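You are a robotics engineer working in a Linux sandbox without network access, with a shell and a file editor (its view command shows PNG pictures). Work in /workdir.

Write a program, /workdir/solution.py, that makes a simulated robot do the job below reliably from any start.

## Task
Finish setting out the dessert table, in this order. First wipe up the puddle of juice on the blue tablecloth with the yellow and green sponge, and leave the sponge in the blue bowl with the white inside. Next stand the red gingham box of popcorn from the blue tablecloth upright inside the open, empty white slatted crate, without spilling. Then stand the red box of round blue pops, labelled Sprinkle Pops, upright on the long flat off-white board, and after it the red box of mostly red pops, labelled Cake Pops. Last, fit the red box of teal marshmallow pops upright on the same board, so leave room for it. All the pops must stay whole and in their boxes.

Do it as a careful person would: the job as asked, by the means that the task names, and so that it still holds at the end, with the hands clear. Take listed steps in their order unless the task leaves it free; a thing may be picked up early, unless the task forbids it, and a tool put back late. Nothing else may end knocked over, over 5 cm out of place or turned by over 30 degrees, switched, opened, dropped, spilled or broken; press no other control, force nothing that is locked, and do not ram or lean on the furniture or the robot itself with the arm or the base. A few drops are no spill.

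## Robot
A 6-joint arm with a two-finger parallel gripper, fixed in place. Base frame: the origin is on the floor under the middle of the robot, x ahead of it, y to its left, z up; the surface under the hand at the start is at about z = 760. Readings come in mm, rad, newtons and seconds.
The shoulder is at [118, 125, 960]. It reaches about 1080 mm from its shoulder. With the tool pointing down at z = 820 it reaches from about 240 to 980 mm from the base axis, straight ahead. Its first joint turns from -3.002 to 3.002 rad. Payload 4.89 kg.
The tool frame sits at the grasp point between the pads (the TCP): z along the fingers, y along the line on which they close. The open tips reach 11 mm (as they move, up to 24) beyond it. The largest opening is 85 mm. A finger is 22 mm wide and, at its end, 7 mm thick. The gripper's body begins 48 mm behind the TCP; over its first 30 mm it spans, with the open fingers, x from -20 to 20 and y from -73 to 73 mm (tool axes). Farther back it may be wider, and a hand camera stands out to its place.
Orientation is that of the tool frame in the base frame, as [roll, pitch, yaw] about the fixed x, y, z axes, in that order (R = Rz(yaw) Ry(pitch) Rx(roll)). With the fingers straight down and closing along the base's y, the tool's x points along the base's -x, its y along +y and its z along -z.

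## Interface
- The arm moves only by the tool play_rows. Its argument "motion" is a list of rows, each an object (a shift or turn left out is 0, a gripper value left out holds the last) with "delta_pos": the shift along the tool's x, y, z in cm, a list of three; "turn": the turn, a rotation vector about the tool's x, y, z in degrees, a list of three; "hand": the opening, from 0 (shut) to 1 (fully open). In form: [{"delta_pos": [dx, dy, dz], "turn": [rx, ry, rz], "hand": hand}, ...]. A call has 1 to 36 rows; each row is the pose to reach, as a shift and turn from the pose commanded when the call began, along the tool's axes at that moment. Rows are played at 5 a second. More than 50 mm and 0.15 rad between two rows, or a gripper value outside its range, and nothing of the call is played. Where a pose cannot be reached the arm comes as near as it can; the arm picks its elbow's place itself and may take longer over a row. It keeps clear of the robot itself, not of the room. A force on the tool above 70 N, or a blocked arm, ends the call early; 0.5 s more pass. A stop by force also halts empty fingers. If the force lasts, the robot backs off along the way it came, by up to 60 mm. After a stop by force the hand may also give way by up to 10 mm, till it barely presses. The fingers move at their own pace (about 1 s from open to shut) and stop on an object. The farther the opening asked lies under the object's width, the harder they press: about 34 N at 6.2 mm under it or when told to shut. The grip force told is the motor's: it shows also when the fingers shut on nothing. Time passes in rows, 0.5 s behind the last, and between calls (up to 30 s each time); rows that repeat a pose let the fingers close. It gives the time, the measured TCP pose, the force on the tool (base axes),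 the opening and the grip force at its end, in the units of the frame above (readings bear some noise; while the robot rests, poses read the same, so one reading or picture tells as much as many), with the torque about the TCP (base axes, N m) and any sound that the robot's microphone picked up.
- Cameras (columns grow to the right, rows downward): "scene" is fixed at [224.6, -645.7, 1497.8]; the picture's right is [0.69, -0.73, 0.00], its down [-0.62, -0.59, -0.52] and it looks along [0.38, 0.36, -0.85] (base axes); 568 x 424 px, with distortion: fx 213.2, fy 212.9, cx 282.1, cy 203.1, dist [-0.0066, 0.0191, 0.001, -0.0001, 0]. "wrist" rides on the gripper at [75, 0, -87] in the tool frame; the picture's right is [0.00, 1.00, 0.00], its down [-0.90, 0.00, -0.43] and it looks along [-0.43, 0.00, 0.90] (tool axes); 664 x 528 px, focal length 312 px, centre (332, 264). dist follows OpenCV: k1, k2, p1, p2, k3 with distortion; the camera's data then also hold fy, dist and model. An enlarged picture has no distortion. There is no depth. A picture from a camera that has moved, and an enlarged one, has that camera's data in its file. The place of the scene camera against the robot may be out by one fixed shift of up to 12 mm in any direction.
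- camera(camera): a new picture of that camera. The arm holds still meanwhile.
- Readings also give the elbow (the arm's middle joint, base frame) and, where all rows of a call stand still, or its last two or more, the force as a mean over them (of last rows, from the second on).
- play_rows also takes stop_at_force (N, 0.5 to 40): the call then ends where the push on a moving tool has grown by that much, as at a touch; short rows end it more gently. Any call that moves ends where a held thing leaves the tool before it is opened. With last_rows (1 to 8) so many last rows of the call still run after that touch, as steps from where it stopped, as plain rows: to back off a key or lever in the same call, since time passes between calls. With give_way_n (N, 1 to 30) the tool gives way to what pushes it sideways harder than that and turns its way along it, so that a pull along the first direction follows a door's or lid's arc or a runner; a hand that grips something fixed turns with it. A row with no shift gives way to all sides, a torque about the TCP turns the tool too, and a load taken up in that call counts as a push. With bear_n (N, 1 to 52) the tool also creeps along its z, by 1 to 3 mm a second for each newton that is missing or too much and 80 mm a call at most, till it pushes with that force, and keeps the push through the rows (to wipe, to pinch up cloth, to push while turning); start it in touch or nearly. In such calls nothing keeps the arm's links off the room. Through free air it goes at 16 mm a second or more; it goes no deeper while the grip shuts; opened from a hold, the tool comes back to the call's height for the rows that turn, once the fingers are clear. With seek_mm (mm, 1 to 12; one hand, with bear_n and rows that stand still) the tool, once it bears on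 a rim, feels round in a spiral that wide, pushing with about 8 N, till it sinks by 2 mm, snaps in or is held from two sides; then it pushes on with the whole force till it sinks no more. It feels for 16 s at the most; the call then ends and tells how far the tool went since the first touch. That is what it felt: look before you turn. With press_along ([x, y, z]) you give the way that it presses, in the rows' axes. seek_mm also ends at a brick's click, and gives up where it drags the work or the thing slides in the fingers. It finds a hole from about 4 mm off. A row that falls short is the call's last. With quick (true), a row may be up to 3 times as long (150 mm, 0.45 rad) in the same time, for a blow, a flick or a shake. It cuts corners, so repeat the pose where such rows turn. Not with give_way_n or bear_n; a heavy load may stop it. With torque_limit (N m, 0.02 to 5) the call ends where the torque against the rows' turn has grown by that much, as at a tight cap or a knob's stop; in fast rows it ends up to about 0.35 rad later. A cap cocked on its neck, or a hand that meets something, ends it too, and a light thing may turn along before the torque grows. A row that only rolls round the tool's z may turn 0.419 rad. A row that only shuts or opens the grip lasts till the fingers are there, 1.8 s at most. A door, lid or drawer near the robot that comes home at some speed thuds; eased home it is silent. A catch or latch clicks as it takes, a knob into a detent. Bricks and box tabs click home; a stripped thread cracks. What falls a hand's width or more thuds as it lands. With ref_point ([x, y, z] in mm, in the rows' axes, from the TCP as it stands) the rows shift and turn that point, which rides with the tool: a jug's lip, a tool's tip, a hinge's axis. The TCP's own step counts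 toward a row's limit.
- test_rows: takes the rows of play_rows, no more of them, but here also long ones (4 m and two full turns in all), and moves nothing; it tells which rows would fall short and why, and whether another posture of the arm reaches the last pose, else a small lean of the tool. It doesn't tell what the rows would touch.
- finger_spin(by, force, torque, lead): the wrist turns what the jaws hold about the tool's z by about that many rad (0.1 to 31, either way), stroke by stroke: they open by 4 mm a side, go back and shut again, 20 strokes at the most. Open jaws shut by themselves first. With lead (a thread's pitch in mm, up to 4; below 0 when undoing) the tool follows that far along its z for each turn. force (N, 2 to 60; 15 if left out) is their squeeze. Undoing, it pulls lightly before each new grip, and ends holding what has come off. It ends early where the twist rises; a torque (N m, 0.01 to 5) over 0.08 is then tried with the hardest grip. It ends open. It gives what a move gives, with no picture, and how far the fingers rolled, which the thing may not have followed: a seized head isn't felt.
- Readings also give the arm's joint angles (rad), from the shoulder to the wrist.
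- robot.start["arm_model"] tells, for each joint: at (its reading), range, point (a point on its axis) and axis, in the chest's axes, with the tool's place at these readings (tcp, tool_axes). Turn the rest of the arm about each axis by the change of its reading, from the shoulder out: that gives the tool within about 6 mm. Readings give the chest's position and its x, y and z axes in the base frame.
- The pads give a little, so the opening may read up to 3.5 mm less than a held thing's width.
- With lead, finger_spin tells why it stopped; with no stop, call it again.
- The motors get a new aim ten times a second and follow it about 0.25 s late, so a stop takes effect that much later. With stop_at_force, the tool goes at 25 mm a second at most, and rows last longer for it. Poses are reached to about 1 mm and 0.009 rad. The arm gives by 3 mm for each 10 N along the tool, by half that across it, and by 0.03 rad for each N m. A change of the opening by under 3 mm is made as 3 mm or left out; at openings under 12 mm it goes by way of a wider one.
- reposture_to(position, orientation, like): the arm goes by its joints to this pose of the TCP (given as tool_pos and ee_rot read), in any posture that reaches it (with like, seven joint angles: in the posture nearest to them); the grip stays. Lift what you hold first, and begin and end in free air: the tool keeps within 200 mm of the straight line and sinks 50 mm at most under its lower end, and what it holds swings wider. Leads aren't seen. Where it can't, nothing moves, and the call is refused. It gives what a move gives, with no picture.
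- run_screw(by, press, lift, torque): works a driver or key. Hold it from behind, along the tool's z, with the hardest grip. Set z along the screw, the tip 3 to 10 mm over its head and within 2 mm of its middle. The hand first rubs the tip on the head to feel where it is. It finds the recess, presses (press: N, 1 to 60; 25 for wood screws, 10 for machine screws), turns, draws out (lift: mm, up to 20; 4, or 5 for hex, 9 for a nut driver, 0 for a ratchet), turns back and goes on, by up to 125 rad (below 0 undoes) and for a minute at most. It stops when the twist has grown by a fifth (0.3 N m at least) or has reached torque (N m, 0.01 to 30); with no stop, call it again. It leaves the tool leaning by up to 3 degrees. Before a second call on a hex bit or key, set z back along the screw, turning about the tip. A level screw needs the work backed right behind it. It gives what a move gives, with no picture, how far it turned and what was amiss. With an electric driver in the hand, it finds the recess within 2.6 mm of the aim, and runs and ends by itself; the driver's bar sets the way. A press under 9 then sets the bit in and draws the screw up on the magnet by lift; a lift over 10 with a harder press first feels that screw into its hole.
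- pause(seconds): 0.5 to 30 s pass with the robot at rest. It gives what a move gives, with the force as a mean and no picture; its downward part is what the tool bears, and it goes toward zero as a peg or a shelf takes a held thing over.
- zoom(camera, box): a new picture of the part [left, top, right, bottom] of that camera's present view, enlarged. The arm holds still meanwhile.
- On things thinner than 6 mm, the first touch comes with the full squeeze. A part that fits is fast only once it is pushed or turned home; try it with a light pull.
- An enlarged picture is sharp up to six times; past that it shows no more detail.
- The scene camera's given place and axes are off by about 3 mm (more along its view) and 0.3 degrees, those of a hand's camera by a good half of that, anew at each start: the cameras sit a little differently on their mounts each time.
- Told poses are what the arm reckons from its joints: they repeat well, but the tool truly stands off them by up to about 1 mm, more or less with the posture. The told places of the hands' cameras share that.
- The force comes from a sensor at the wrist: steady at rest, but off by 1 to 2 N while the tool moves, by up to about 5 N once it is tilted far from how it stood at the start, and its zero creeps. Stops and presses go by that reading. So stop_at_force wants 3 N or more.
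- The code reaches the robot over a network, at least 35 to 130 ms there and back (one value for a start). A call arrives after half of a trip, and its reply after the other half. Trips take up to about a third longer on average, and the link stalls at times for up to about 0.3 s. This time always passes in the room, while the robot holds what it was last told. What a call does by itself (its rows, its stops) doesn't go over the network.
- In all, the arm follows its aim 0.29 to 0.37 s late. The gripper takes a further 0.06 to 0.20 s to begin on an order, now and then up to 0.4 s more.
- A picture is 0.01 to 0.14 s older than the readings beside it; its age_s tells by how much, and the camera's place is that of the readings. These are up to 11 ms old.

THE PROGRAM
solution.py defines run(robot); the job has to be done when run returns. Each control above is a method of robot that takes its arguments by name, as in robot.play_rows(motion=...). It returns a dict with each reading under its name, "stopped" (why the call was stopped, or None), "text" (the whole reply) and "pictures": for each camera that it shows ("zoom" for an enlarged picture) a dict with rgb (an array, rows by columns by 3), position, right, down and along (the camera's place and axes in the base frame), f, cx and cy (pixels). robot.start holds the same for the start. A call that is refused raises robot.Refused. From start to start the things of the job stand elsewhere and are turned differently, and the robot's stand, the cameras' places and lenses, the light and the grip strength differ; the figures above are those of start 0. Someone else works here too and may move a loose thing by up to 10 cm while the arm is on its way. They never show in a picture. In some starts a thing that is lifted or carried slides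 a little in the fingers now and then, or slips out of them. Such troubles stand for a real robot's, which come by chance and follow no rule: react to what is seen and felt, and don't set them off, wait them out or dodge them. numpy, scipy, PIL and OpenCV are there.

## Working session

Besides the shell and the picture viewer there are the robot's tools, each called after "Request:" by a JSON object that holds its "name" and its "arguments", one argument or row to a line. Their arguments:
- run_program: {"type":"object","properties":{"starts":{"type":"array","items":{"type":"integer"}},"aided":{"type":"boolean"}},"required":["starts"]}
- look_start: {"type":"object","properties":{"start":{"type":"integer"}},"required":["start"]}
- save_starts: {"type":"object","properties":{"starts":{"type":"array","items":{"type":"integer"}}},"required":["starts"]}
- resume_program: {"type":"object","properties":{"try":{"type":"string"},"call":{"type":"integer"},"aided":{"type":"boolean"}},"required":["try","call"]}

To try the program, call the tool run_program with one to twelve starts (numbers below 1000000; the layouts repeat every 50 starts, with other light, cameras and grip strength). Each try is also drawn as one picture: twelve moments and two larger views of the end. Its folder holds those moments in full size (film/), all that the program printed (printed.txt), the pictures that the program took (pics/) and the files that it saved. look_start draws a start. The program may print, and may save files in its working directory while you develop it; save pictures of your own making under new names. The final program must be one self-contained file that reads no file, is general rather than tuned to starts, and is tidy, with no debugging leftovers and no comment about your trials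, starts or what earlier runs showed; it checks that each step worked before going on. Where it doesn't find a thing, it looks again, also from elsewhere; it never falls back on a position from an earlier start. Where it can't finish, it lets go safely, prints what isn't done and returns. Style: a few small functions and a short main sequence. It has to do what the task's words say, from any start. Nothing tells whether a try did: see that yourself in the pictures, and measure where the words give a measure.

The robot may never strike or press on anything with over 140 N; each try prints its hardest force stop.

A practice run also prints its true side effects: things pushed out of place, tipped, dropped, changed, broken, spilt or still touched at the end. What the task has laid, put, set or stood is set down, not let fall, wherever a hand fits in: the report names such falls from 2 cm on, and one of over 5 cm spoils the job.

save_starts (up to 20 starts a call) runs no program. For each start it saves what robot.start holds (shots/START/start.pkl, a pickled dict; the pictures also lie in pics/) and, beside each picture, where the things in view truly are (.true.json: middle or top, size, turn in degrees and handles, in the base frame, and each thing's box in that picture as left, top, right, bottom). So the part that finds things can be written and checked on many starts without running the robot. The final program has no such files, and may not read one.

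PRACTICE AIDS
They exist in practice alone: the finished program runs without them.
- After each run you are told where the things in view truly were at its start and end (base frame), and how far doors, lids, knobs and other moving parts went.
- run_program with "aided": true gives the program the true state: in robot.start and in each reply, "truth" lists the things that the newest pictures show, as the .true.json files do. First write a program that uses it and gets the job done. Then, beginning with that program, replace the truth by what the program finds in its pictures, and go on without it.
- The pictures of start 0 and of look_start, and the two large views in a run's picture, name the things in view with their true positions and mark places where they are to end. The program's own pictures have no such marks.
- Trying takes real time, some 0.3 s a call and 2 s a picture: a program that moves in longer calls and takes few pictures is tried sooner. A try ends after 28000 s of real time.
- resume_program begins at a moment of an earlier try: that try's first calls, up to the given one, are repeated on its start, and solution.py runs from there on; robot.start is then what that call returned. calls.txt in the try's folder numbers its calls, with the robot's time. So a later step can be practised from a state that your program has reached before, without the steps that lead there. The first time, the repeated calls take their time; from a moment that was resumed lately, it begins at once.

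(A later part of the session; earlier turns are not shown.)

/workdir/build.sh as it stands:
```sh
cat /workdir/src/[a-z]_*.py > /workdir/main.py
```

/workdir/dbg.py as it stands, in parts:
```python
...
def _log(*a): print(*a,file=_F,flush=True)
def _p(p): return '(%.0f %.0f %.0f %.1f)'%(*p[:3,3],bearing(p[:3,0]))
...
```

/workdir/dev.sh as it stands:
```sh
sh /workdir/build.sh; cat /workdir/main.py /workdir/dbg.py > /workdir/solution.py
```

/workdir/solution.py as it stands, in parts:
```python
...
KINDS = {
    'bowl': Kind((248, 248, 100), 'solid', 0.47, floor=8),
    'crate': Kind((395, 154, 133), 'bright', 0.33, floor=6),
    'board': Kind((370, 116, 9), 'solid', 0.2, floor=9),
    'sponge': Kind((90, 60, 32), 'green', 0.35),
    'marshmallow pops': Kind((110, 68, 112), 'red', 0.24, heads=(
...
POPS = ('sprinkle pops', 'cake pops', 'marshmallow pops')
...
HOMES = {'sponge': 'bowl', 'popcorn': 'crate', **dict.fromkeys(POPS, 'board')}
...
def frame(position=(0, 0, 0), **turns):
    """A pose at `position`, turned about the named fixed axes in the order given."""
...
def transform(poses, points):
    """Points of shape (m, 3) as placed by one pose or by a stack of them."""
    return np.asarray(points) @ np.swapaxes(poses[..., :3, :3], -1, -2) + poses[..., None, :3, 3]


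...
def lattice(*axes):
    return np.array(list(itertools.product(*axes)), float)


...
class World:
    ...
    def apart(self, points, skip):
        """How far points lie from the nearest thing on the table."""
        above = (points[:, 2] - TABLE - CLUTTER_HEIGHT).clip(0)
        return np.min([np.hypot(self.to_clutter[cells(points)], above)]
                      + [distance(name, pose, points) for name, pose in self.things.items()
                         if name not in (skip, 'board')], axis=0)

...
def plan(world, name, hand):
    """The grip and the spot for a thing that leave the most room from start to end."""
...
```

View /workdir/runs/039_start811/film.png

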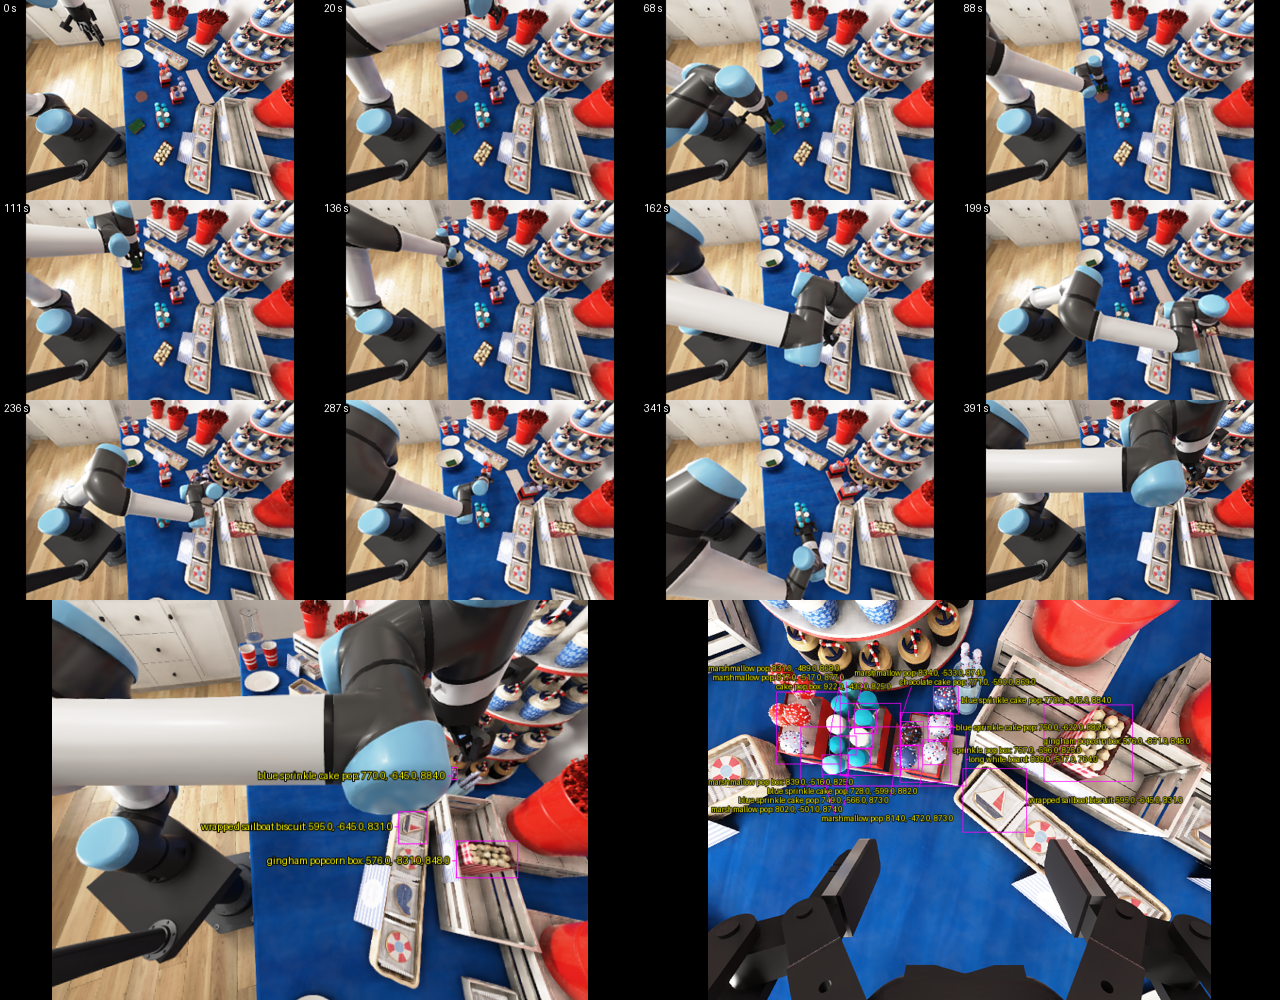

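Request:
{"name": "run_program", "arguments": {
  "starts": [813,814,816,817,819,821,822,823,824,826,828,829]
}}

```text
start 813: the program ran to its end; ended at 360 s after 179 calls; force stops 0; side effects: none; picture: runs/040_start813/film.png
truly, at the start (base frame, mm): sponge middle [303.0, -246.0, 776.0]; gingham popcorn box middle [212.0, -502.0, 842.0], turned 34.0 degrees; right popcorn crate top [612.0, -797.0, 766.0], turned -157.0 degrees; sprinkle pop box middle [651.0, -368.0, 816.0], turned -135.0 degrees; long white board middle [874.0, -482.0, 764.0], turned -135.0 degrees; cake pop box middle [743.0, -205.0, 816.0], turned -135.0 degrees; marshmallow pop box middle [438.0, -368.0, 816.0], turned -135.0 degrees; marshmallow pop middle [394.0, -392.0, 864.0], turned -134.0 degrees; marshmallow pop middle [411.0, -375.0, 859.0], turned -134.0 degrees; marshmallow pop middle [423.0, -405.0, 865.0], turned -136.0 degrees; marshmallow pop middle [426.0, -359.0, 865.0], turned -135.0 degrees; marshmallow pop middle [439.0, -389.0, 868.0], turned -135.0 degrees; marshmallow pop middle [443.0, -343.0, 864.0], turned -135.0 degrees; marshmallow pop middle [455.0, -373.0, 866.0], turned -135.0 degrees; marshmallow pop middle [460.0, -327.0, 859.0], turned -136.0 degrees; marshmallow pop middle [471.0, -356.0, 862.0], turned -134.0 degrees
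truly, at the end (base frame, mm): sponge middle [722.0, 98.0, 784.0]; gingham popcorn box middle [611.0, -790.0, 848.0], turned 113.0 degrees; right popcorn crate top [612.0, -797.0, 766.0], turned -157.0 degrees; sprinkle pop box middle [792.0, -563.0, 825.0], turned 135.0 degrees; long white board middle [874.0, -482.0, 764.0], turned -135.0 degrees; cake pop box middle [958.0, -397.0, 825.0], turned 135.0 degrees; marshmallow pop box middle [876.0, -481.0, 825.0], turned 135.0 degrees; blue sprinkle cake pop middle [764.0, -567.0, 882.0], turned 135.0 degrees; blue sprinkle cake pop middle [786.0, -590.0, 883.0], turned 135.0 degrees; blue sprinkle cake pop middle [782.0, -533.0, 873.0], turned 135.0 degrees; blue sprinkle cake pop middle [807.0, -611.0, 884.0], turned 136.0 degrees; chocolate cake pop middle [806.0, -557.0, 869.0], turned 135.0 degrees; marshmallow pop middle [839.0, -465.0, 874.0], turned 134.0 degrees; marshmallow pop middle [855.0, -481.0, 877.0], turned 136.0 degrees; marshmallow pop middle [871.0, -497.0, 874.0], turned 135.0 degrees; marshmallow pop middle [852.0, -436.0, 873.0], turned 136.0 degrees
truly, parts that move: right medium pinwheel vanes turns from 0 (shut) to 360 (open) degrees: 0 at the start, 0 to 0 on the way, 0 at the end
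The dessert table is set out.

start 814: the program ran to its end; ended at 363 s after 181 calls; force stops 0; side effects: none; picture: runs/040_start814/film.png
truly, at the start (base frame, mm): sponge middle [360.0, -258.0, 776.0]; gingham popcorn box middle [28.0, -476.0, 842.0], turned -25.0 degrees; sprinkle pop box middle [615.0, -403.0, 816.0], turned -135.0 degrees; long white board middle [839.0, -518.0, 764.0], turned -135.0 degrees; cake pop box middle [707.0, -240.0, 816.0], turned -135.0 degrees; marshmallow pop box middle [403.0, -403.0, 816.0], turned -135.0 degrees; marshmallow pop middle [420.0, -408.0, 866.0], turned -135.0 degrees; marshmallow pop middle [407.0, -378.0, 864.0], turned -135.0 degrees; marshmallow pop middle [404.0, -425.0, 868.0], turned -135.0 degrees; marshmallow pop middle [436.0, -392.0, 862.0], turned -134.0 degrees; marshmallow pop middle [391.0, -395.0, 865.0], turned -135.0 degrees; marshmallow pop middle [425.0, -362.0, 859.0], turned -136.0 degrees; marshmallow pop middle [388.0, -440.0, 865.0], turned -136.0 degrees; marshmallow pop middle [376.0, -411.0, 859.0], turned -134.0 degrees; marshmallow pop middle [358.0, -428.0, 864.0], turned -134.0 degrees; blue sprinkle cake pop middle [585.0, -413.0, 864.0], turned -134.0 degrees
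truly, at the end (base frame, mm): sponge middle [673.0, 112.0, 785.0]; gingham popcorn box middle [580.0, -831.0, 848.0], turned 114.0 degrees; sprinkle pop box middle [761.0, -603.0, 825.0], turned 135.0 degrees; long white board middle [839.0, -518.0, 764.0], turned -135.0 degrees; cake pop box middle [926.0, -435.0, 825.0], turned 135.0 degrees; marshmallow pop box middle [841.0, -518.0, 825.0], turned 135.0 degrees; blue sprinkle cake pop middle [732.0, -608.0, 882.0], turned 135.0 degrees; blue sprinkle cake pop middle [755.0, -630.0, 883.0], turned 136.0 degrees; blue sprinkle cake pop middle [751.0, -573.0, 873.0], turned 136.0 degrees; blue sprinkle cake pop middle [777.0, -651.0, 884.0], turned 136.0 degrees; chocolate cake pop middle [774.0, -597.0, 869.0], turned 135.0 degrees; marshmallow pop middle [804.0, -503.0, 874.0], turned 134.0 degrees; marshmallow pop middle [819.0, -519.0, 877.0], turned 136.0 degrees; marshmallow pop middle [836.0, -535.0, 874.0], turned 135.0 degrees; marshmallow pop middle [817.0, -473.0, 873.0], turned 136.0 degrees; wrapped sailboat biscuit middle [595.0, -645.0, 831.0], turned -168.0 degrees
The dessert table is set out.

start 816: the program ran to its end; ended at 397 s after 186 calls; force stops 0; side effects: none; picture: runs/040_start816/film.png
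truly, at the start (base frame, mm): sponge middle [383.0, -92.0, 776.0]; spare bowl top [686.0, 64.0, 768.0], turned -135.0 degrees; gingham popcorn box middle [129.0, -353.0, 842.0], turned -51.0 degrees; sprinkle pop box middle [615.0, -403.0, 816.0], turned -135.0 degrees; long white board middle [839.0, -518.0, 764.0], turned -135.0 degrees; cake pop box middle [707.0, -240.0, 816.0], turned -135.0 degrees; marshmallow pop box middle [403.0, -403.0, 816.0], turned -135.0 degrees; marshmallow pop middle [358.0, -428.0, 864.0], turned -134.0 degrees; marshmallow pop middle [388.0, -440.0, 865.0], turned -136.0 degrees; marshmallow pop middle [391.0, -395.0, 865.0], turned -135.0 degrees; marshmallow pop middle [404.0, -425.0, 868.0], turned -135.0 degrees; marshmallow pop middle [376.0, -411.0, 859.0], turned -134.0 degrees; marshmallow pop middle [407.0, -378.0, 864.0], turned -135.0 degrees; marshmallow pop middle [420.0, -408.0, 866.0], turned -135.0 degrees; marshmallow pop middle [436.0, -392.0, 862.0], turned -134.0 degrees; marshmallow pop middle [425.0, -362.0, 859.0], turned -136.0 degrees
truly, at the end (base frame, mm): sponge middle [682.0, 62.0, 784.0]; spare bowl top [686.0, 64.0, 768.0], turned -135.0 degrees; gingham popcorn box middle [578.0, -830.0, 848.0], turned 113.0 degrees; sprinkle pop box middle [755.0, -597.0, 825.0], turned 134.0 degrees; long white board middle [839.0, -518.0, 764.0], turned -135.0 degrees; cake pop box middle [924.0, -431.0, 825.0], turned 134.0 degrees; marshmallow pop box middle [838.0, -514.0, 825.0], turned 134.0 degrees; blue sprinkle cake pop middle [727.0, -601.0, 882.0], turned 135.0 degrees; blue sprinkle cake pop middle [749.0, -624.0, 883.0], turned 135.0 degrees; blue sprinkle cake pop middle [746.0, -567.0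, 873.0], turned 133.0 degrees; blue sprinkle cake pop middle [770.0, -645.0, 884.0], turned 138.0 degrees; chocolate cake pop middle [769.0, -591.0, 869.0], turned 135.0 degrees; marshmallow pop middle [802.0, -498.0, 874.0], turned 133.0 degrees; marshmallow pop middle [817.0, -515.0, 877.0], turned 134.0 degrees; marshmallow pop middle [833.0, -531.0, 875.0], turned 134.0 degrees; marshmallow pop middle [815.0, -469.0, 873.0], turned 135.0 degrees
truly, parts that move: right medium pinwheel vanes turns from 0 (shut) to 360 (open) degrees: 0 at the start, 0 to 0 on the way, 0 at the end
The dessert table is set out.

start 817: the program ran to its end; ended at 360 s after 176 calls; force stops 0; side effects: none; picture: runs/040_start817/film.png
truly, at the start (base frame, mm): sponge middle [210.0, -323.0, 776.0]; spare bowl top [603.0, 26.0, 768.0], turned 128.0 degrees; gingham popcorn box middle [187.0, -535.0, 842.0], turned -149.0 degrees; sprinkle pop box middle [615.0, -403.0, 816.0], turned -135.0 degrees; long white board middle [839.0, -517.0, 764.0], turned -135.0 degrees; cake pop box middle [707.0, -240.0, 816.0], turned -135.0 degrees; marshmallow pop box middle [403.0, -403.0, 816.0], turned -135.0 degrees; red cake pop middle [700.0, -227.0, 855.0], turned -135.0 degrees; red cake pop middle [730.0, -197.0, 861.0], turned -136.0 degrees; blue sprinkle cake pop middle [697.0, -274.0, 863.0], turned -136.0 degrees; red cake pop middle [722.0, -249.0, 864.0], turned -135.0 degrees; red cake pop middle [747.0, -224.0, 862.0], turned -134.0 degrees; marshmallow pop middle [425.0, -362.0, 859.0], turned -136.0 degrees; blue sprinkle cake pop middle [663.0, -388.0, 875.0], turned -134.0 degrees; chocolate cake pop middle [609.0, -389.0, 860.0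], turned -135.0 degrees; marshmallow pop middle [407.0, -378.0, 864.0], turned -135.0 degrees
truly, at the end (base frame, mm): sponge middle [601.0, 24.0, 784.0]; gingham popcorn box middle [580.0, -830.0, 848.0], turned -67.0 degrees; sprinkle pop box middle [761.0, -599.0, 825.0], turned 134.0 degrees; long white board middle [839.0, -517.0, 764.0], turned -135.0 degrees; cake pop box middle [928.0, -433.0, 825.0], turned 134.0 degrees; marshmallow pop box middle [843.0, -515.0, 825.0], turned 135.0 degrees; blue sprinkle cake pop middle [733.0, -603.0, 882.0], turned 134.0 degrees; blue sprinkle cake pop middle [754.0, -626.0, 883.0], turned 134.0 degrees; blue sprinkle cake pop middle [752.0, -569.0, 873.0], turned 135.0 degrees; blue sprinkle cake pop middle [776.0, -648.0, 884.0], turned 135.0 degrees; chocolate cake pop middle [775.0, -593.0, 869.0], turned 134.0 degrees; marshmallow pop middle [806.0, -499.0, 874.0], turned 134.0 degrees; marshmallow pop middle [821.0, -515.0, 877.0], turned 135.0 degrees; marshmallow pop middle [838.0, -531.0, 874.0], turned 135.0 degrees; marshmallow pop middle [818.0, -470.0, 873.0], turned 136.0 degrees; wrapped sailboat biscuit middle [595.0, -645.0, 831.0], turned -168.0 degrees
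truly, parts that move: right large pinwheel vanes turns from 0 (shut) to 360 (open) degrees: -0 at the start, -0 to -0 on the way, -0 at the end; right medium pinwheel vanes turns from 0 (shut) to 360 (open) degrees: 0 at the start, 0 to 0 on the way, 0 at the end
The dessert table is set out.

start 819: the program ran to its end; ended at 394 s after 183 calls; force stops 0; side effects: none; picture: runs/040_start819/film.png
truly, at the start (base frame, mm): sponge middle [263.0, -335.0, 776.0]; spare bowl top [674.0, 87.0, 768.0], turned 51.0 degrees; gingham popcorn box middle [97.0, -497.0, 842.0], turned -8.0 degrees; right popcorn crate top [577.0, -832.0, 766.0], turned -157.0 degrees; sprinkle pop box middle [615.0, -403.0, 816.0], turned -135.0 degrees; long white board middle [839.0, -517.0, 764.0], turned -135.0 degrees; cake pop box middle [707.0, -240.0, 816.0], turned -135.0 degrees; marshmallow pop box middle [403.0, -403.0, 816.0], turned -135.0 degrees; serving bowl middle [674.0, 87.0, 810.0], turned 51.0 degrees; red cake pop middle [730.0, -197.0, 861.0], turned -136.0 degrees; red cake pop middle [700.0, -227.0, 855.0], turned -135.0 degrees; red cake pop middle [747.0, -224.0, 862.0], turned -134.0 degrees; red cake pop middle [722.0, -249.0, 864.0], turned -135.0 degrees
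truly, at the end (base frame, mm): sponge middle [670.0, 83.0, 785.0]; gingham popcorn box middle [577.0, -827.0, 848.0], turned 112.0 degrees; sprinkle pop box middle [762.0, -606.0, 825.0], turned 133.0 degrees; long white board middle [839.0, -517.0, 764.0], turned -135.0 degrees; cake pop box middle [925.0, -433.0, 825.0], turned 134.0 degrees; marshmallow pop box middle [838.0, -514.0, 825.0], turned 132.0 degrees; blue sprinkle cake pop middle [734.0, -609.0, 882.0], turned 133.0 degrees; blue sprinkle cake pop middle [756.0, -632.0, 883.0], turned 134.0 degrees; blue sprinkle cake pop middle [753.0, -576.0, 873.0], turned 134.0 degrees; blue sprinkle cake pop middle [777.0, -654.0, 884.0], turned 135.0 degrees; marshmallow pop middle [802.0, -497.0, 874.0], turned 132.0 degrees; chocolate cake pop middle [775.0, -600.0, 869.0], turned 133.0 degrees; marshmallow pop middle [816.0, -514.0, 877.0], turned 133.0 degrees; marshmallow pop middle [832.0, -531.0, 875.0], turned 133.0 degrees; marshmallow pop middle [815.0, -469.0, 873.0], turned 133.0 degrees; marshmallow pop middle [831.0, -487.0, 868.0], turned 133.0 degrees
The dessert table is set out.

start 821: the program ran to its end; ended at 385 s after 193 calls; force stops 0; side effects: none; picture: runs/040_start821/film.png
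truly, at the start (base frame, mm): sponge middle [271.0, -327.0, 776.0]; spare bowl top [686.0, 64.0, 768.0], turned -135.0 degrees; gingham popcorn box middle [123.0, -406.0, 842.0], turned 122.0 degrees; right popcorn crate top [577.0, -832.0, 766.0], turned -157.0 degrees; sprinkle pop box middle [615.0, -403.0, 816.0], turned -135.0 degrees; long white board middle [839.0, -517.0, 764.0], turned -135.0 degrees; cake pop box middle [707.0, -240.0, 816.0], turned -135.0 degrees; marshmallow pop box middle [403.0, -403.0, 816.0], turned -135.0 degrees; red cake pop middle [700.0, -227.0, 855.0], turned -135.0 degrees; blue sprinkle cake pop middle [697.0, -274.0, 863.0], turned -136.0 degrees; red cake pop middle [730.0, -197.0, 861.0], turned -136.0 degrees; red cake pop middle [722.0, -249.0, 864.0], turned -135.0 degrees; marshmallow pop middle [425.0, -362.0, 859.0], turned -136.0 degrees; red cake pop middle [747.0, -224.0, 862.0], turned -134.0 degrees; blue sprinkle cake pop middle [663.0, -388.0, 875.0], turned -134.0 degrees; chocolate cake pop middle [609.0, -389.0, 860.0], turned -135.0 degrees
truly, at the end (base frame, mm): sponge middle [683.0, 62.0, 784.0]; spare bowl top [686.0, 64.0, 768.0], turned -135.0 degrees; gingham popcorn box middle [578.0, -831.0, 848.0], turned -68.0 degrees; sprinkle pop box middle [759.0, -601.0, 825.0], turned 134.0 degrees; long white board middle [839.0, -517.0, 764.0], turned -135.0 degrees; cake pop box middle [926.0, -433.0, 825.0], turned 134.0 degrees; marshmallow pop box middle [843.0, -516.0, 825.0], turned 135.0 degrees; blue sprinkle cake pop middle [730.0, -605.0, 882.0], turned 134.0 degrees; blue sprinkle cake pop middle [752.0, -628.0, 883.0], turned 135.0 degrees; blue sprinkle cake pop middle [750.0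, -571.0, 873.0], turned 136.0 degrees; blue sprinkle cake pop middle [774.0, -650.0, 884.0], turned 136.0 degrees; chocolate cake pop middle [773.0, -595.0, 869.0], turned 134.0 degrees; marshmallow pop middle [806.0, -501.0, 874.0], turned 135.0 degrees; marshmallow pop middle [821.0, -517.0, 877.0], turned 136.0 degrees; marshmallow pop middle [838.0, -533.0, 874.0], turned 136.0 degrees; marshmallow pop middle [818.0, -472.0, 873.0], turned 136.0 degrees
truly, parts that move: right medium pinwheel vanes turns from 0 (shut) to 360 (open) degrees: 0 at the start, 0 to 0 on the way, 0 at the end
The dessert table is set out.

start 822: the program ran to its end; ended at 392 s after 191 calls; force stops 0; side effects: none; picture: runs/040_start822/film.png
truly, at the start (base frame, mm): sponge middle [361.0, -267.0, 776.0]; gingham popcorn box middle [76.0, -551.0, 842.0], turned 138.0 degrees; sprinkle pop box middle [651.0, -438.0, 816.0], turned -135.0 degrees; long white board middle [874.0, -553.0, 764.0], turned -135.0 degrees; cake pop box middle [742.0, -276.0, 816.0], turned -135.0 degrees; marshmallow pop box middle [438.0, -438.0, 816.0], turned -135.0 degrees; marshmallow pop middle [394.0, -463.0, 864.0], turned -134.0 degrees; marshmallow pop middle [423.0, -475.0, 865.0], turned -136.0 degrees; marshmallow pop middle [411.0, -446.0, 859.0], turned -134.0 degrees; marshmallow pop middle [426.0, -430.0, 865.0], turned -135.0 degrees; marshmallow pop middle [439.0, -460.0, 868.0], turned -135.0 degrees; marshmallow pop middle [443.0, -414.0, 864.0], turned -135.0 degrees; marshmallow pop middle [455.0, -444.0, 866.0], turned -135.0 degrees; marshmallow pop middle [471.0, -427.0, 862.0], turned -134.0 degrees; marshmallow pop middle [460.0,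 -397.0, 859.0], turned -136.0 degrees; striped menu card middle [370.0, -659.0, 799.0], turned -166.0 degrees
truly, at the end (base frame, mm): sponge middle [721.0, 27.0, 784.0]; gingham popcorn box middle [612.0, -859.0, 848.0], turned -66.0 degrees; sprinkle pop box middle [793.0, -634.0, 825.0], turned 135.0 degrees; long white board middle [874.0, -553.0, 764.0], turned -135.0 degrees; cake pop box middle [960.0, -467.0, 825.0], turned 135.0 degrees; marshmallow pop box middle [876.0, -552.0, 825.0], turned 135.0 degrees; blue sprinkle cake pop middle [764.0, -638.0, 882.0], turned 134.0 degrees; blue sprinkle cake pop middle [783.0, -604.0, 873.0], turned 135.0 degrees; blue sprinkle cake pop middle [786.0, -660.0, 883.0], turned 135.0 degrees; marshmallow pop middle [839.0, -537.0, 874.0], turned 135.0 degrees; blue sprinkle cake pop middle [808.0, -682.0, 884.0], turned 136.0 degrees; chocolate cake pop middle [806.0, -627.0, 869.0], turned 135.0 degrees; marshmallow pop middle [854.0, -553.0, 877.0], turned 136.0 degrees; marshmallow pop middle [851.0, -508.0, 873.0], turned 137.0 degrees; marshmallow pop middle [870.0, -569.0, 874.0], turned 136.0 degrees; wrapped sailboat biscuit middle [631.0, -680.0, 831.0], turned -168.0 degrees
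truly, parts that move: right medium pinwheel vanes turns from 0 (shut) to 360 (open) degrees: 0 at the start, 0 to 0 on the way, 0 at the end
The dessert table is set out.

start 823: the program ran to its end; ended at 379 s after 184 calls; force stops 0; side effects: none; picture: runs/040_start823/film.png
truly, at the start (base frame, mm): sponge middle [321.0, -192.0, 776.0]; spare bowl top [625.0, 38.0, 768.0], turned -50.0 degrees; gingham popcorn box middle [57.0, -487.0, 842.0], turned 43.0 degrees; sprinkle pop box middle [615.0, -403.0, 816.0], turned -135.0 degrees; long white board middle [839.0, -517.0, 764.0], turned -135.0 degrees; cake pop box middle [707.0, -240.0, 816.0], turned -135.0 degrees; marshmallow pop box middle [403.0, -403.0, 816.0], turned -135.0 degrees; marshmallow pop middle [425.0, -362.0, 859.0], turned -136.0 degrees; marshmallow pop middle [407.0, -378.0, 864.0], turned -135.0 degrees; marshmallow pop middle [436.0, -392.0, 862.0], turned -134.0 degrees; blue sprinkle cake pop middle [697.0, -274.0, 863.0], turned -136.0 degrees; chocolate cake pop middle [609.0, -389.0, 860.0], turned -135.0 degrees; marshmallow pop middle [420.0, -408.0, 866.0], turned -135.0 degrees; red cake pop middle [700.0, -227.0, 855.0], turned -135.0 degrees; blue sprinkle cake pop middle [585.0, -413.0, 864.0], turned -134.0 degrees; marshmallow pop middle [391.0, -395.0, 865.0], turned -135.0 degrees
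truly, at the end (base frame, mm): sponge middle [624.0, 37.0, 784.0]; gingham popcorn box middle [577.0, -831.0, 848.0], turned 114.0 degrees; sprinkle pop box middle [757.0, -598.0, 825.0], turned 136.0 degrees; long white board middle [839.0, -517.0, 764.0], turned -135.0 degrees; cake pop box middle [923.0, -432.0, 825.0], turned 136.0 degrees; marshmallow pop box middle [840.0, -515.0, 825.0], turned 136.0 degrees; blue sprinkle cake pop middle [729.0, -603.0, 882.0], turned 135.0 degrees; blue sprinkle cake pop middle [751.0, -625.0, 883.0], turned 135.0 degrees; blue sprinkle cake pop middle [747.0, -568.0, 873.0], turned 138.0 degrees; blue sprinkle cake pop middle [773.0, -646.0, 884.0], turned 137.0 degrees; chocolate cake pop middle [771.0, -592.0, 869.0], turned 136.0 degrees; marshmallow pop middle [803.0, -501.0, 874.0], turned 135.0 degrees; marshmallow pop middle [818.0, -517.0, 877.0], turned 136.0 degrees; marshmallow pop middle [835.0, -532.0, 875.0], turned 136.0 degrees; marshmallow pop middle [815.0, -471.0, 873.0], turned 137.0 degrees; marshmallow pop middle [832.0, -489.0, 868.0], turned 136.0 degrees
truly, parts that move: right medium pinwheel vanes turns from 0 (shut) to 360 (open) degrees: 0 at the start, 0 to 0 on the way, 0 at the end
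The dessert table is set out.

start 824: the program ran to its end; ended at 361 s after 181 calls; force stops 0; side effects: none; picture: runs/040_start824/film.png
truly, at the start (base frame, mm): sponge middle [325.0, -253.0, 776.0]; spare bowl top [773.0, 122.0, 768.0], turned 141.0 degrees; gingham popcorn box middle [279.0, -392.0, 842.0], turned -71.0 degrees; sprinkle pop box middle [686.0, -403.0, 816.0], turned -135.0 degrees; long white board middle [909.0, -517.0, 764.0], turned -135.0 degrees; cake pop box middle [778.0, -240.0, 816.0], turned -135.0 degrees; marshmallow pop box middle [474.0, -403.0, 816.0], turned -135.0 degrees; marshmallow pop middle [462.0, -395.0, 865.0], turned -135.0 degrees; marshmallow pop middle [478.0, -378.0, 864.0], turned -135.0 degrees; marshmallow pop middle [429.0, -428.0, 864.0], turned -134.0 degrees; marshmallow pop middle [447.0, -411.0, 859.0], turned -134.0 degrees; marshmallow pop middle [475.0, -425.0, 868.0], turned -135.0 degrees; marshmallow pop middle [495.0, -362.0, 859.0], turned -136.0 degrees; marshmallow pop middle [491.0, -408.0, 866.0], turned -135.0 degrees; marshmallow pop middle [459.0, -440.0, 865.0], turned -136.0 degrees; marshmallow pop middle [507.0, -392.0, 862.0], turned -134.0 degrees
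truly, at the end (base frame, mm): sponge middle [772.0, 119.0, 784.0]; spare bowl top [773.0, 122.0, 768.0], turned 141.0 degrees; gingham popcorn box middle [644.0, -826.0, 848.0], turned -67.0 degrees; sprinkle pop box middle [824.0, -596.0, 825.0], turned 134.0 degrees; long white board middle [909.0, -517.0, 764.0], turned -135.0 degrees; cake pop box middle [992.0, -432.0, 825.0], turned 135.0 degrees; marshmallow pop box middle [907.0, -514.0, 825.0], turned 135.0 degrees; blue sprinkle cake pop middle [795.0, -599.0, 882.0], turned 133.0 degrees; blue sprinkle cake pop middle [817.0, -622.0, 883.0], turned 134.0 degrees; blue sprinkle cake pop middle [815.0, -566.0, 873.0], turned 147.0 degrees; blue sprinkle cake pop middle [838.0, -644.0, 884.0], turned 135.0 degrees; marshmallow pop middle [871.0, -498.0, 874.0], turned 134.0 degrees; chocolate cake pop middle [838.0, -590.0, 869.0], turned 134.0 degrees; marshmallow pop middle [886.0, -515.0, 877.0], turned 135.0 degrees; marshmallow pop middle [883.0, -469.0, 873.0], turned 136.0 degrees; wrapped sailboat biscuit middle [666.0, -645.0, 831.0], turned -168.0 degrees
truly, parts that move: right medium pinwheel vanes turns from 0 (shut) to 360 (open) degrees: 0 at the start, 0 to 0 on the way, 0 at the end
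The dessert table is set out.

start 826: the program ran to its end; ended at 357 s after 180 calls; force stops 0; side effects: none; picture: runs/040_start826/film.png
truly, at the start (base frame, mm): sponge middle [111.0, -380.0, 776.0]; spare bowl top [651.0, 28.0, 768.0], turned -135.0 degrees; gingham popcorn box middle [84.0, -578.0, 842.0], turned -142.0 degrees; sprinkle pop box middle [580.0, -438.0, 816.0], turned -135.0 degrees; long white board middle [803.0, -553.0, 764.0], turned -135.0 degrees; cake pop box middle [672.0, -276.0, 816.0], turned -135.0 degrees; marshmallow pop box middle [368.0, -438.0, 816.0], turned -135.0 degrees; blue sprinkle cake pop middle [628.0, -423.0, 875.0], turned -134.0 degrees; chocolate cake pop middle [573.0, -425.0, 860.0], turned -135.0 degrees; blue sprinkle cake pop middle [607.0, -445.0, 874.0], turned -135.0 degrees; blue sprinkle cake pop middle [661.0, -310.0, 863.0], turned -136.0 degrees; blue sprinkle cake pop middle [550.0, -448.0, 864.0], turned -134.0 degrees; blue sprinkle cake pop middle [584.0, -467.0, 873.0], turned -135.0 degrees; marshmallow pop middle [389.0, -397.0, 859.0], turned -136.0 degrees; marshmallow pop middle [401.0, -427.0, 862.0], turned -134.0 degrees; red cake pop middle [686.0, -285.0, 864.0], turned -135.0 degrees
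truly, at the end (base frame, mm): sponge middle [648.0, 26.0, 784.0]; gingham popcorn box middle [539.0, -868.0, 848.0], turned -67.0 degrees; sprinkle pop box middle [719.0, -640.0, 825.0], turned 136.0 degrees; long white board middle [803.0, -553.0, 764.0], turned -135.0 degrees; cake pop box middle [885.0, -472.0, 825.0], turned 136.0 degrees; marshmallow pop box middle [802.0, -556.0, 825.0], turned 135.0 degrees; blue sprinkle cake pop middle [691.0, -644.0, 882.0], turned 135.0 degrees; blue sprinkle cake pop middle [713.0, -666.0, 883.0], turned 136.0 degrees; blue sprinkle cake pop middle [709.0, -610.0, 873.0], turned 136.0 degrees; blue sprinkle cake pop middle [735.0, -688.0, 884.0], turned 137.0 degrees; chocolate cake pop middle [733.0, -633.0, 869.0], turned 135.0 degrees; marshmallow pop middle [765.0, -541.0, 874.0], turned 135.0 degrees; marshmallow pop middle [780.0, -557.0, 877.0], turned 136.0 degrees; marshmallow pop middle [777.0, -512.0, 873.0], turned 136.0 degrees; marshmallow pop middle [797.0, -573.0, 874.0], turned 136.0 degrees; marshmallow pop middle [794.0, -529.0, 868.0], turned 136.0 degrees
truly, parts that move: right medium pinwheel vanes turns from 0 (shut) to 360 (open) degrees: 0 at the start, 0 to 0 on the way, 0 at the end
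The dessert table is set out.

start 828: the program ran to its end; ended at 388 s after 193 calls; force stops 0; side effects: none; picture: runs/040_start828/film.png
truly, at the start (base frame, mm): sponge middle [479.0, -295.0, 776.0]; spare bowl top [615.0, 34.0, 768.0], turned -135.0 degrees; gingham popcorn box middle [98.0, -414.0, 842.0], turned 117.0 degrees; right popcorn crate top [577.0, -832.0, 766.0], turned -157.0 degrees; sprinkle pop box middle [615.0, -403.0, 816.0], turned -135.0 degrees; long white board middle [839.0, -517.0, 764.0], turned -135.0 degrees; cake pop box middle [707.0, -240.0, 816.0], turned -135.0 degrees; marshmallow pop box middle [403.0, -403.0, 816.0], turned -135.0 degrees; serving bowl middle [615.0, 34.0, 810.0], turned -135.0 degrees; red cake pop middle [730.0, -197.0, 861.0], turned -136.0 degrees; red cake pop middle [700.0, -227.0, 855.0], turned -135.0 degrees; red cake pop middle [747.0, -224.0, 862.0], turned -134.0 degrees; red cake pop middle [722.0, -249.0, 864.0], turned -135.0 degrees; blue sprinkle cake pop middle [697.0, -274.0, 863.0], turned -136.0 degrees; marshmallow pop middle [425.0, -362.0, 859.0], turned -136.0 degrees; marshmallow pop middle [407.0, -378.0, 864.0], turned -135.0 degrees
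truly, at the end (base frame, mm): sponge middle [615.0, 31.0, 784.0]; gingham popcorn box middle [575.0, -831.0, 848.0], turned -68.0 degrees; sprinkle pop box middle [758.0, -602.0, 825.0], turned 135.0 degrees; long white board middle [839.0, -517.0, 764.0], turned -135.0 degrees; cake pop box middle [926.0, -436.0, 825.0], turned 136.0 degrees; marshmallow pop box middle [841.0, -520.0, 825.0], turned 135.0 degrees; blue sprinkle cake pop middle [730.0, -606.0, 882.0], turned 135.0 degrees; blue sprinkle cake pop middle [752.0, -629.0, 883.0], turned 136.0 degrees; blue sprinkle cake pop middle [748.0, -572.0, 873.0], turned 136.0 degrees; blue sprinkle cake pop middle [774.0, -650.0, 884.0], turned 136.0 degrees; chocolate cake pop middle [772.0, -596.0, 869.0], turned 135.0 degrees; marshmallow pop middle [804.0, -505.0, 874.0], turned 135.0 degrees; marshmallow pop middle [820.0, -521.0, 877.0], turned 136.0 degrees; marshmallow pop middle [816.0, -475.0, 873.0], turned 136.0 degrees; marshmallow pop middle [836.0, -536.0, 874.0], turned 136.0 degrees; wrapped sailboat biscuit middle [595.0, -645.0, 831.0], turned -168.0 degrees
The dessert table is set out.

start 829: the program ran to its end; ended at 382 s after 185 calls; force stops 0; side effects: none; picture: runs/040_start829/film.png
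truly, at the start (base frame, mm): sponge middle [350.0, -317.0, 776.0]; spare bowl top [779.0, 121.0, 768.0], turned -132.0 degrees; gingham popcorn box middle [192.0, -501.0, 842.0], turned 109.0 degrees; sprinkle pop box middle [686.0, -403.0, 816.0], turned -135.0 degrees; long white board middle [909.0, -517.0, 764.0], turned -135.0 degrees; cake pop box middle [778.0, -240.0, 816.0], turned -135.0 degrees; marshmallow pop box middle [474.0, -403.0, 816.0], turned -135.0 degrees; red cake pop middle [771.0, -227.0, 855.0], turned -135.0 degrees; red cake pop middle [800.0, -197.0, 861.0], turned -136.0 degrees; marshmallow pop middle [495.0, -362.0, 859.0], turned -136.0 degrees; blue sprinkle cake pop middle [767.0, -274.0, 863.0], turned -136.0 degrees; red cake pop middle [792.0, -249.0, 864.0], turned -135.0 degrees; red cake pop middle [818.0, -224.0, 862.0], turned -134.0 degrees; marshmallow pop middle [478.0, -378.0, 864.0], turned -135.0 degrees; marshmallow pop middle [507.0, -392.0, 862.0], turned -134.0 degrees; marshmallow pop middle [462.0, -395.0, 865.0], turned -135.0 degrees
truly, at the end (base frame, mm): sponge middle [772.0, 114.0, 786.0]; gingham popcorn box middle [650.0, -832.0, 848.0], turned -66.0 degrees; sprinkle pop box middle [830.0, -606.0, 825.0], turned 134.0 degrees; long white board middle [909.0, -517.0, 764.0], turned -135.0 degrees; cake pop box middle [996.0, -436.0, 825.0], turned 135.0 degrees; marshmallow pop box middle [912.0, -521.0, 825.0], turned 133.0 degrees; blue sprinkle cake pop middle [801.0, -610.0, 882.0], turned 134.0 degrees; blue sprinkle cake pop middle [821.0, -576.0, 873.0], turned 134.0 degrees; blue sprinkle cake pop middle [823.0, -632.0, 883.0], turned 135.0 degrees; marshmallow pop middle [876.0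, -504.0, 874.0], turned 133.0 degrees; blue sprinkle cake pop middle [845.0, -654.0, 884.0], turned 136.0 degrees; chocolate cake pop middle [844.0, -600.0, 869.0], turned 134.0 degrees; marshmallow pop middle [890.0, -521.0, 877.0], turned 135.0 degrees; marshmallow pop middle [888.0, -476.0, 873.0], turned 135.0 degrees; wrapped sailboat biscuit middle [666.0, -645.0, 831.0], turned -168.0 degrees; marshmallow pop middle [906.0, -537.0, 874.0], turned 134.0 degrees
truly, parts that move: right medium pinwheel vanes turns from 0 (shut) to 360 (open) degrees: 0 at the start, 0 to 0 on the way, 0 at the end
The dessert table is set out.
```

```bash
cd /workdir && cat > dbg_move.py <<'E'


# ---- development: make the believed place of a thing wrong, as if it had been moved
_rm=np.random.default_rng(); _todo=set(_rm.choice(list(HOMES),2,replace=False))|{_rm.choice(['bowl','crate','board'])}
_put=put_away
def put_away(arm,world,name):
    for n in (name,HOMES[name]):
        if n in _todo and not (n=='board' and name!=POPS[0]):
            _todo.discard(n); true=world.things[n]
            for _ in range(40):
                d=_rm.uniform(20,100); a=_rm.uniform(0,6.28)
                fake=frame((d*np.cos(a),d*np.sin(a),0))@true@frame(z=_rm.uniform(-15,15)*(n in HOMES))
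                L,W,_h=KINDS[n].size
                pts=transform(fake,lattice(np.linspace(-L/2,L/2,5),(-W/2,0,W/2),[30]))
                if n in HOMES and world.apart(pts,n).min()<10: continue
                world.things[n]=fake
                try: plan(world,name,arm.pose); _log('FAKE',n,'%.0f'%d,_p(true),_p(fake)); print('FAKE',n,round(d)); break
                except Trouble: world.things[n]=true
            break
    _put(arm,world,name)
E
sh dev.sh; cat dbg_move.py >> solution.py; python -c "import solution"; rm -f log.txt
```

```text
(no output)
```

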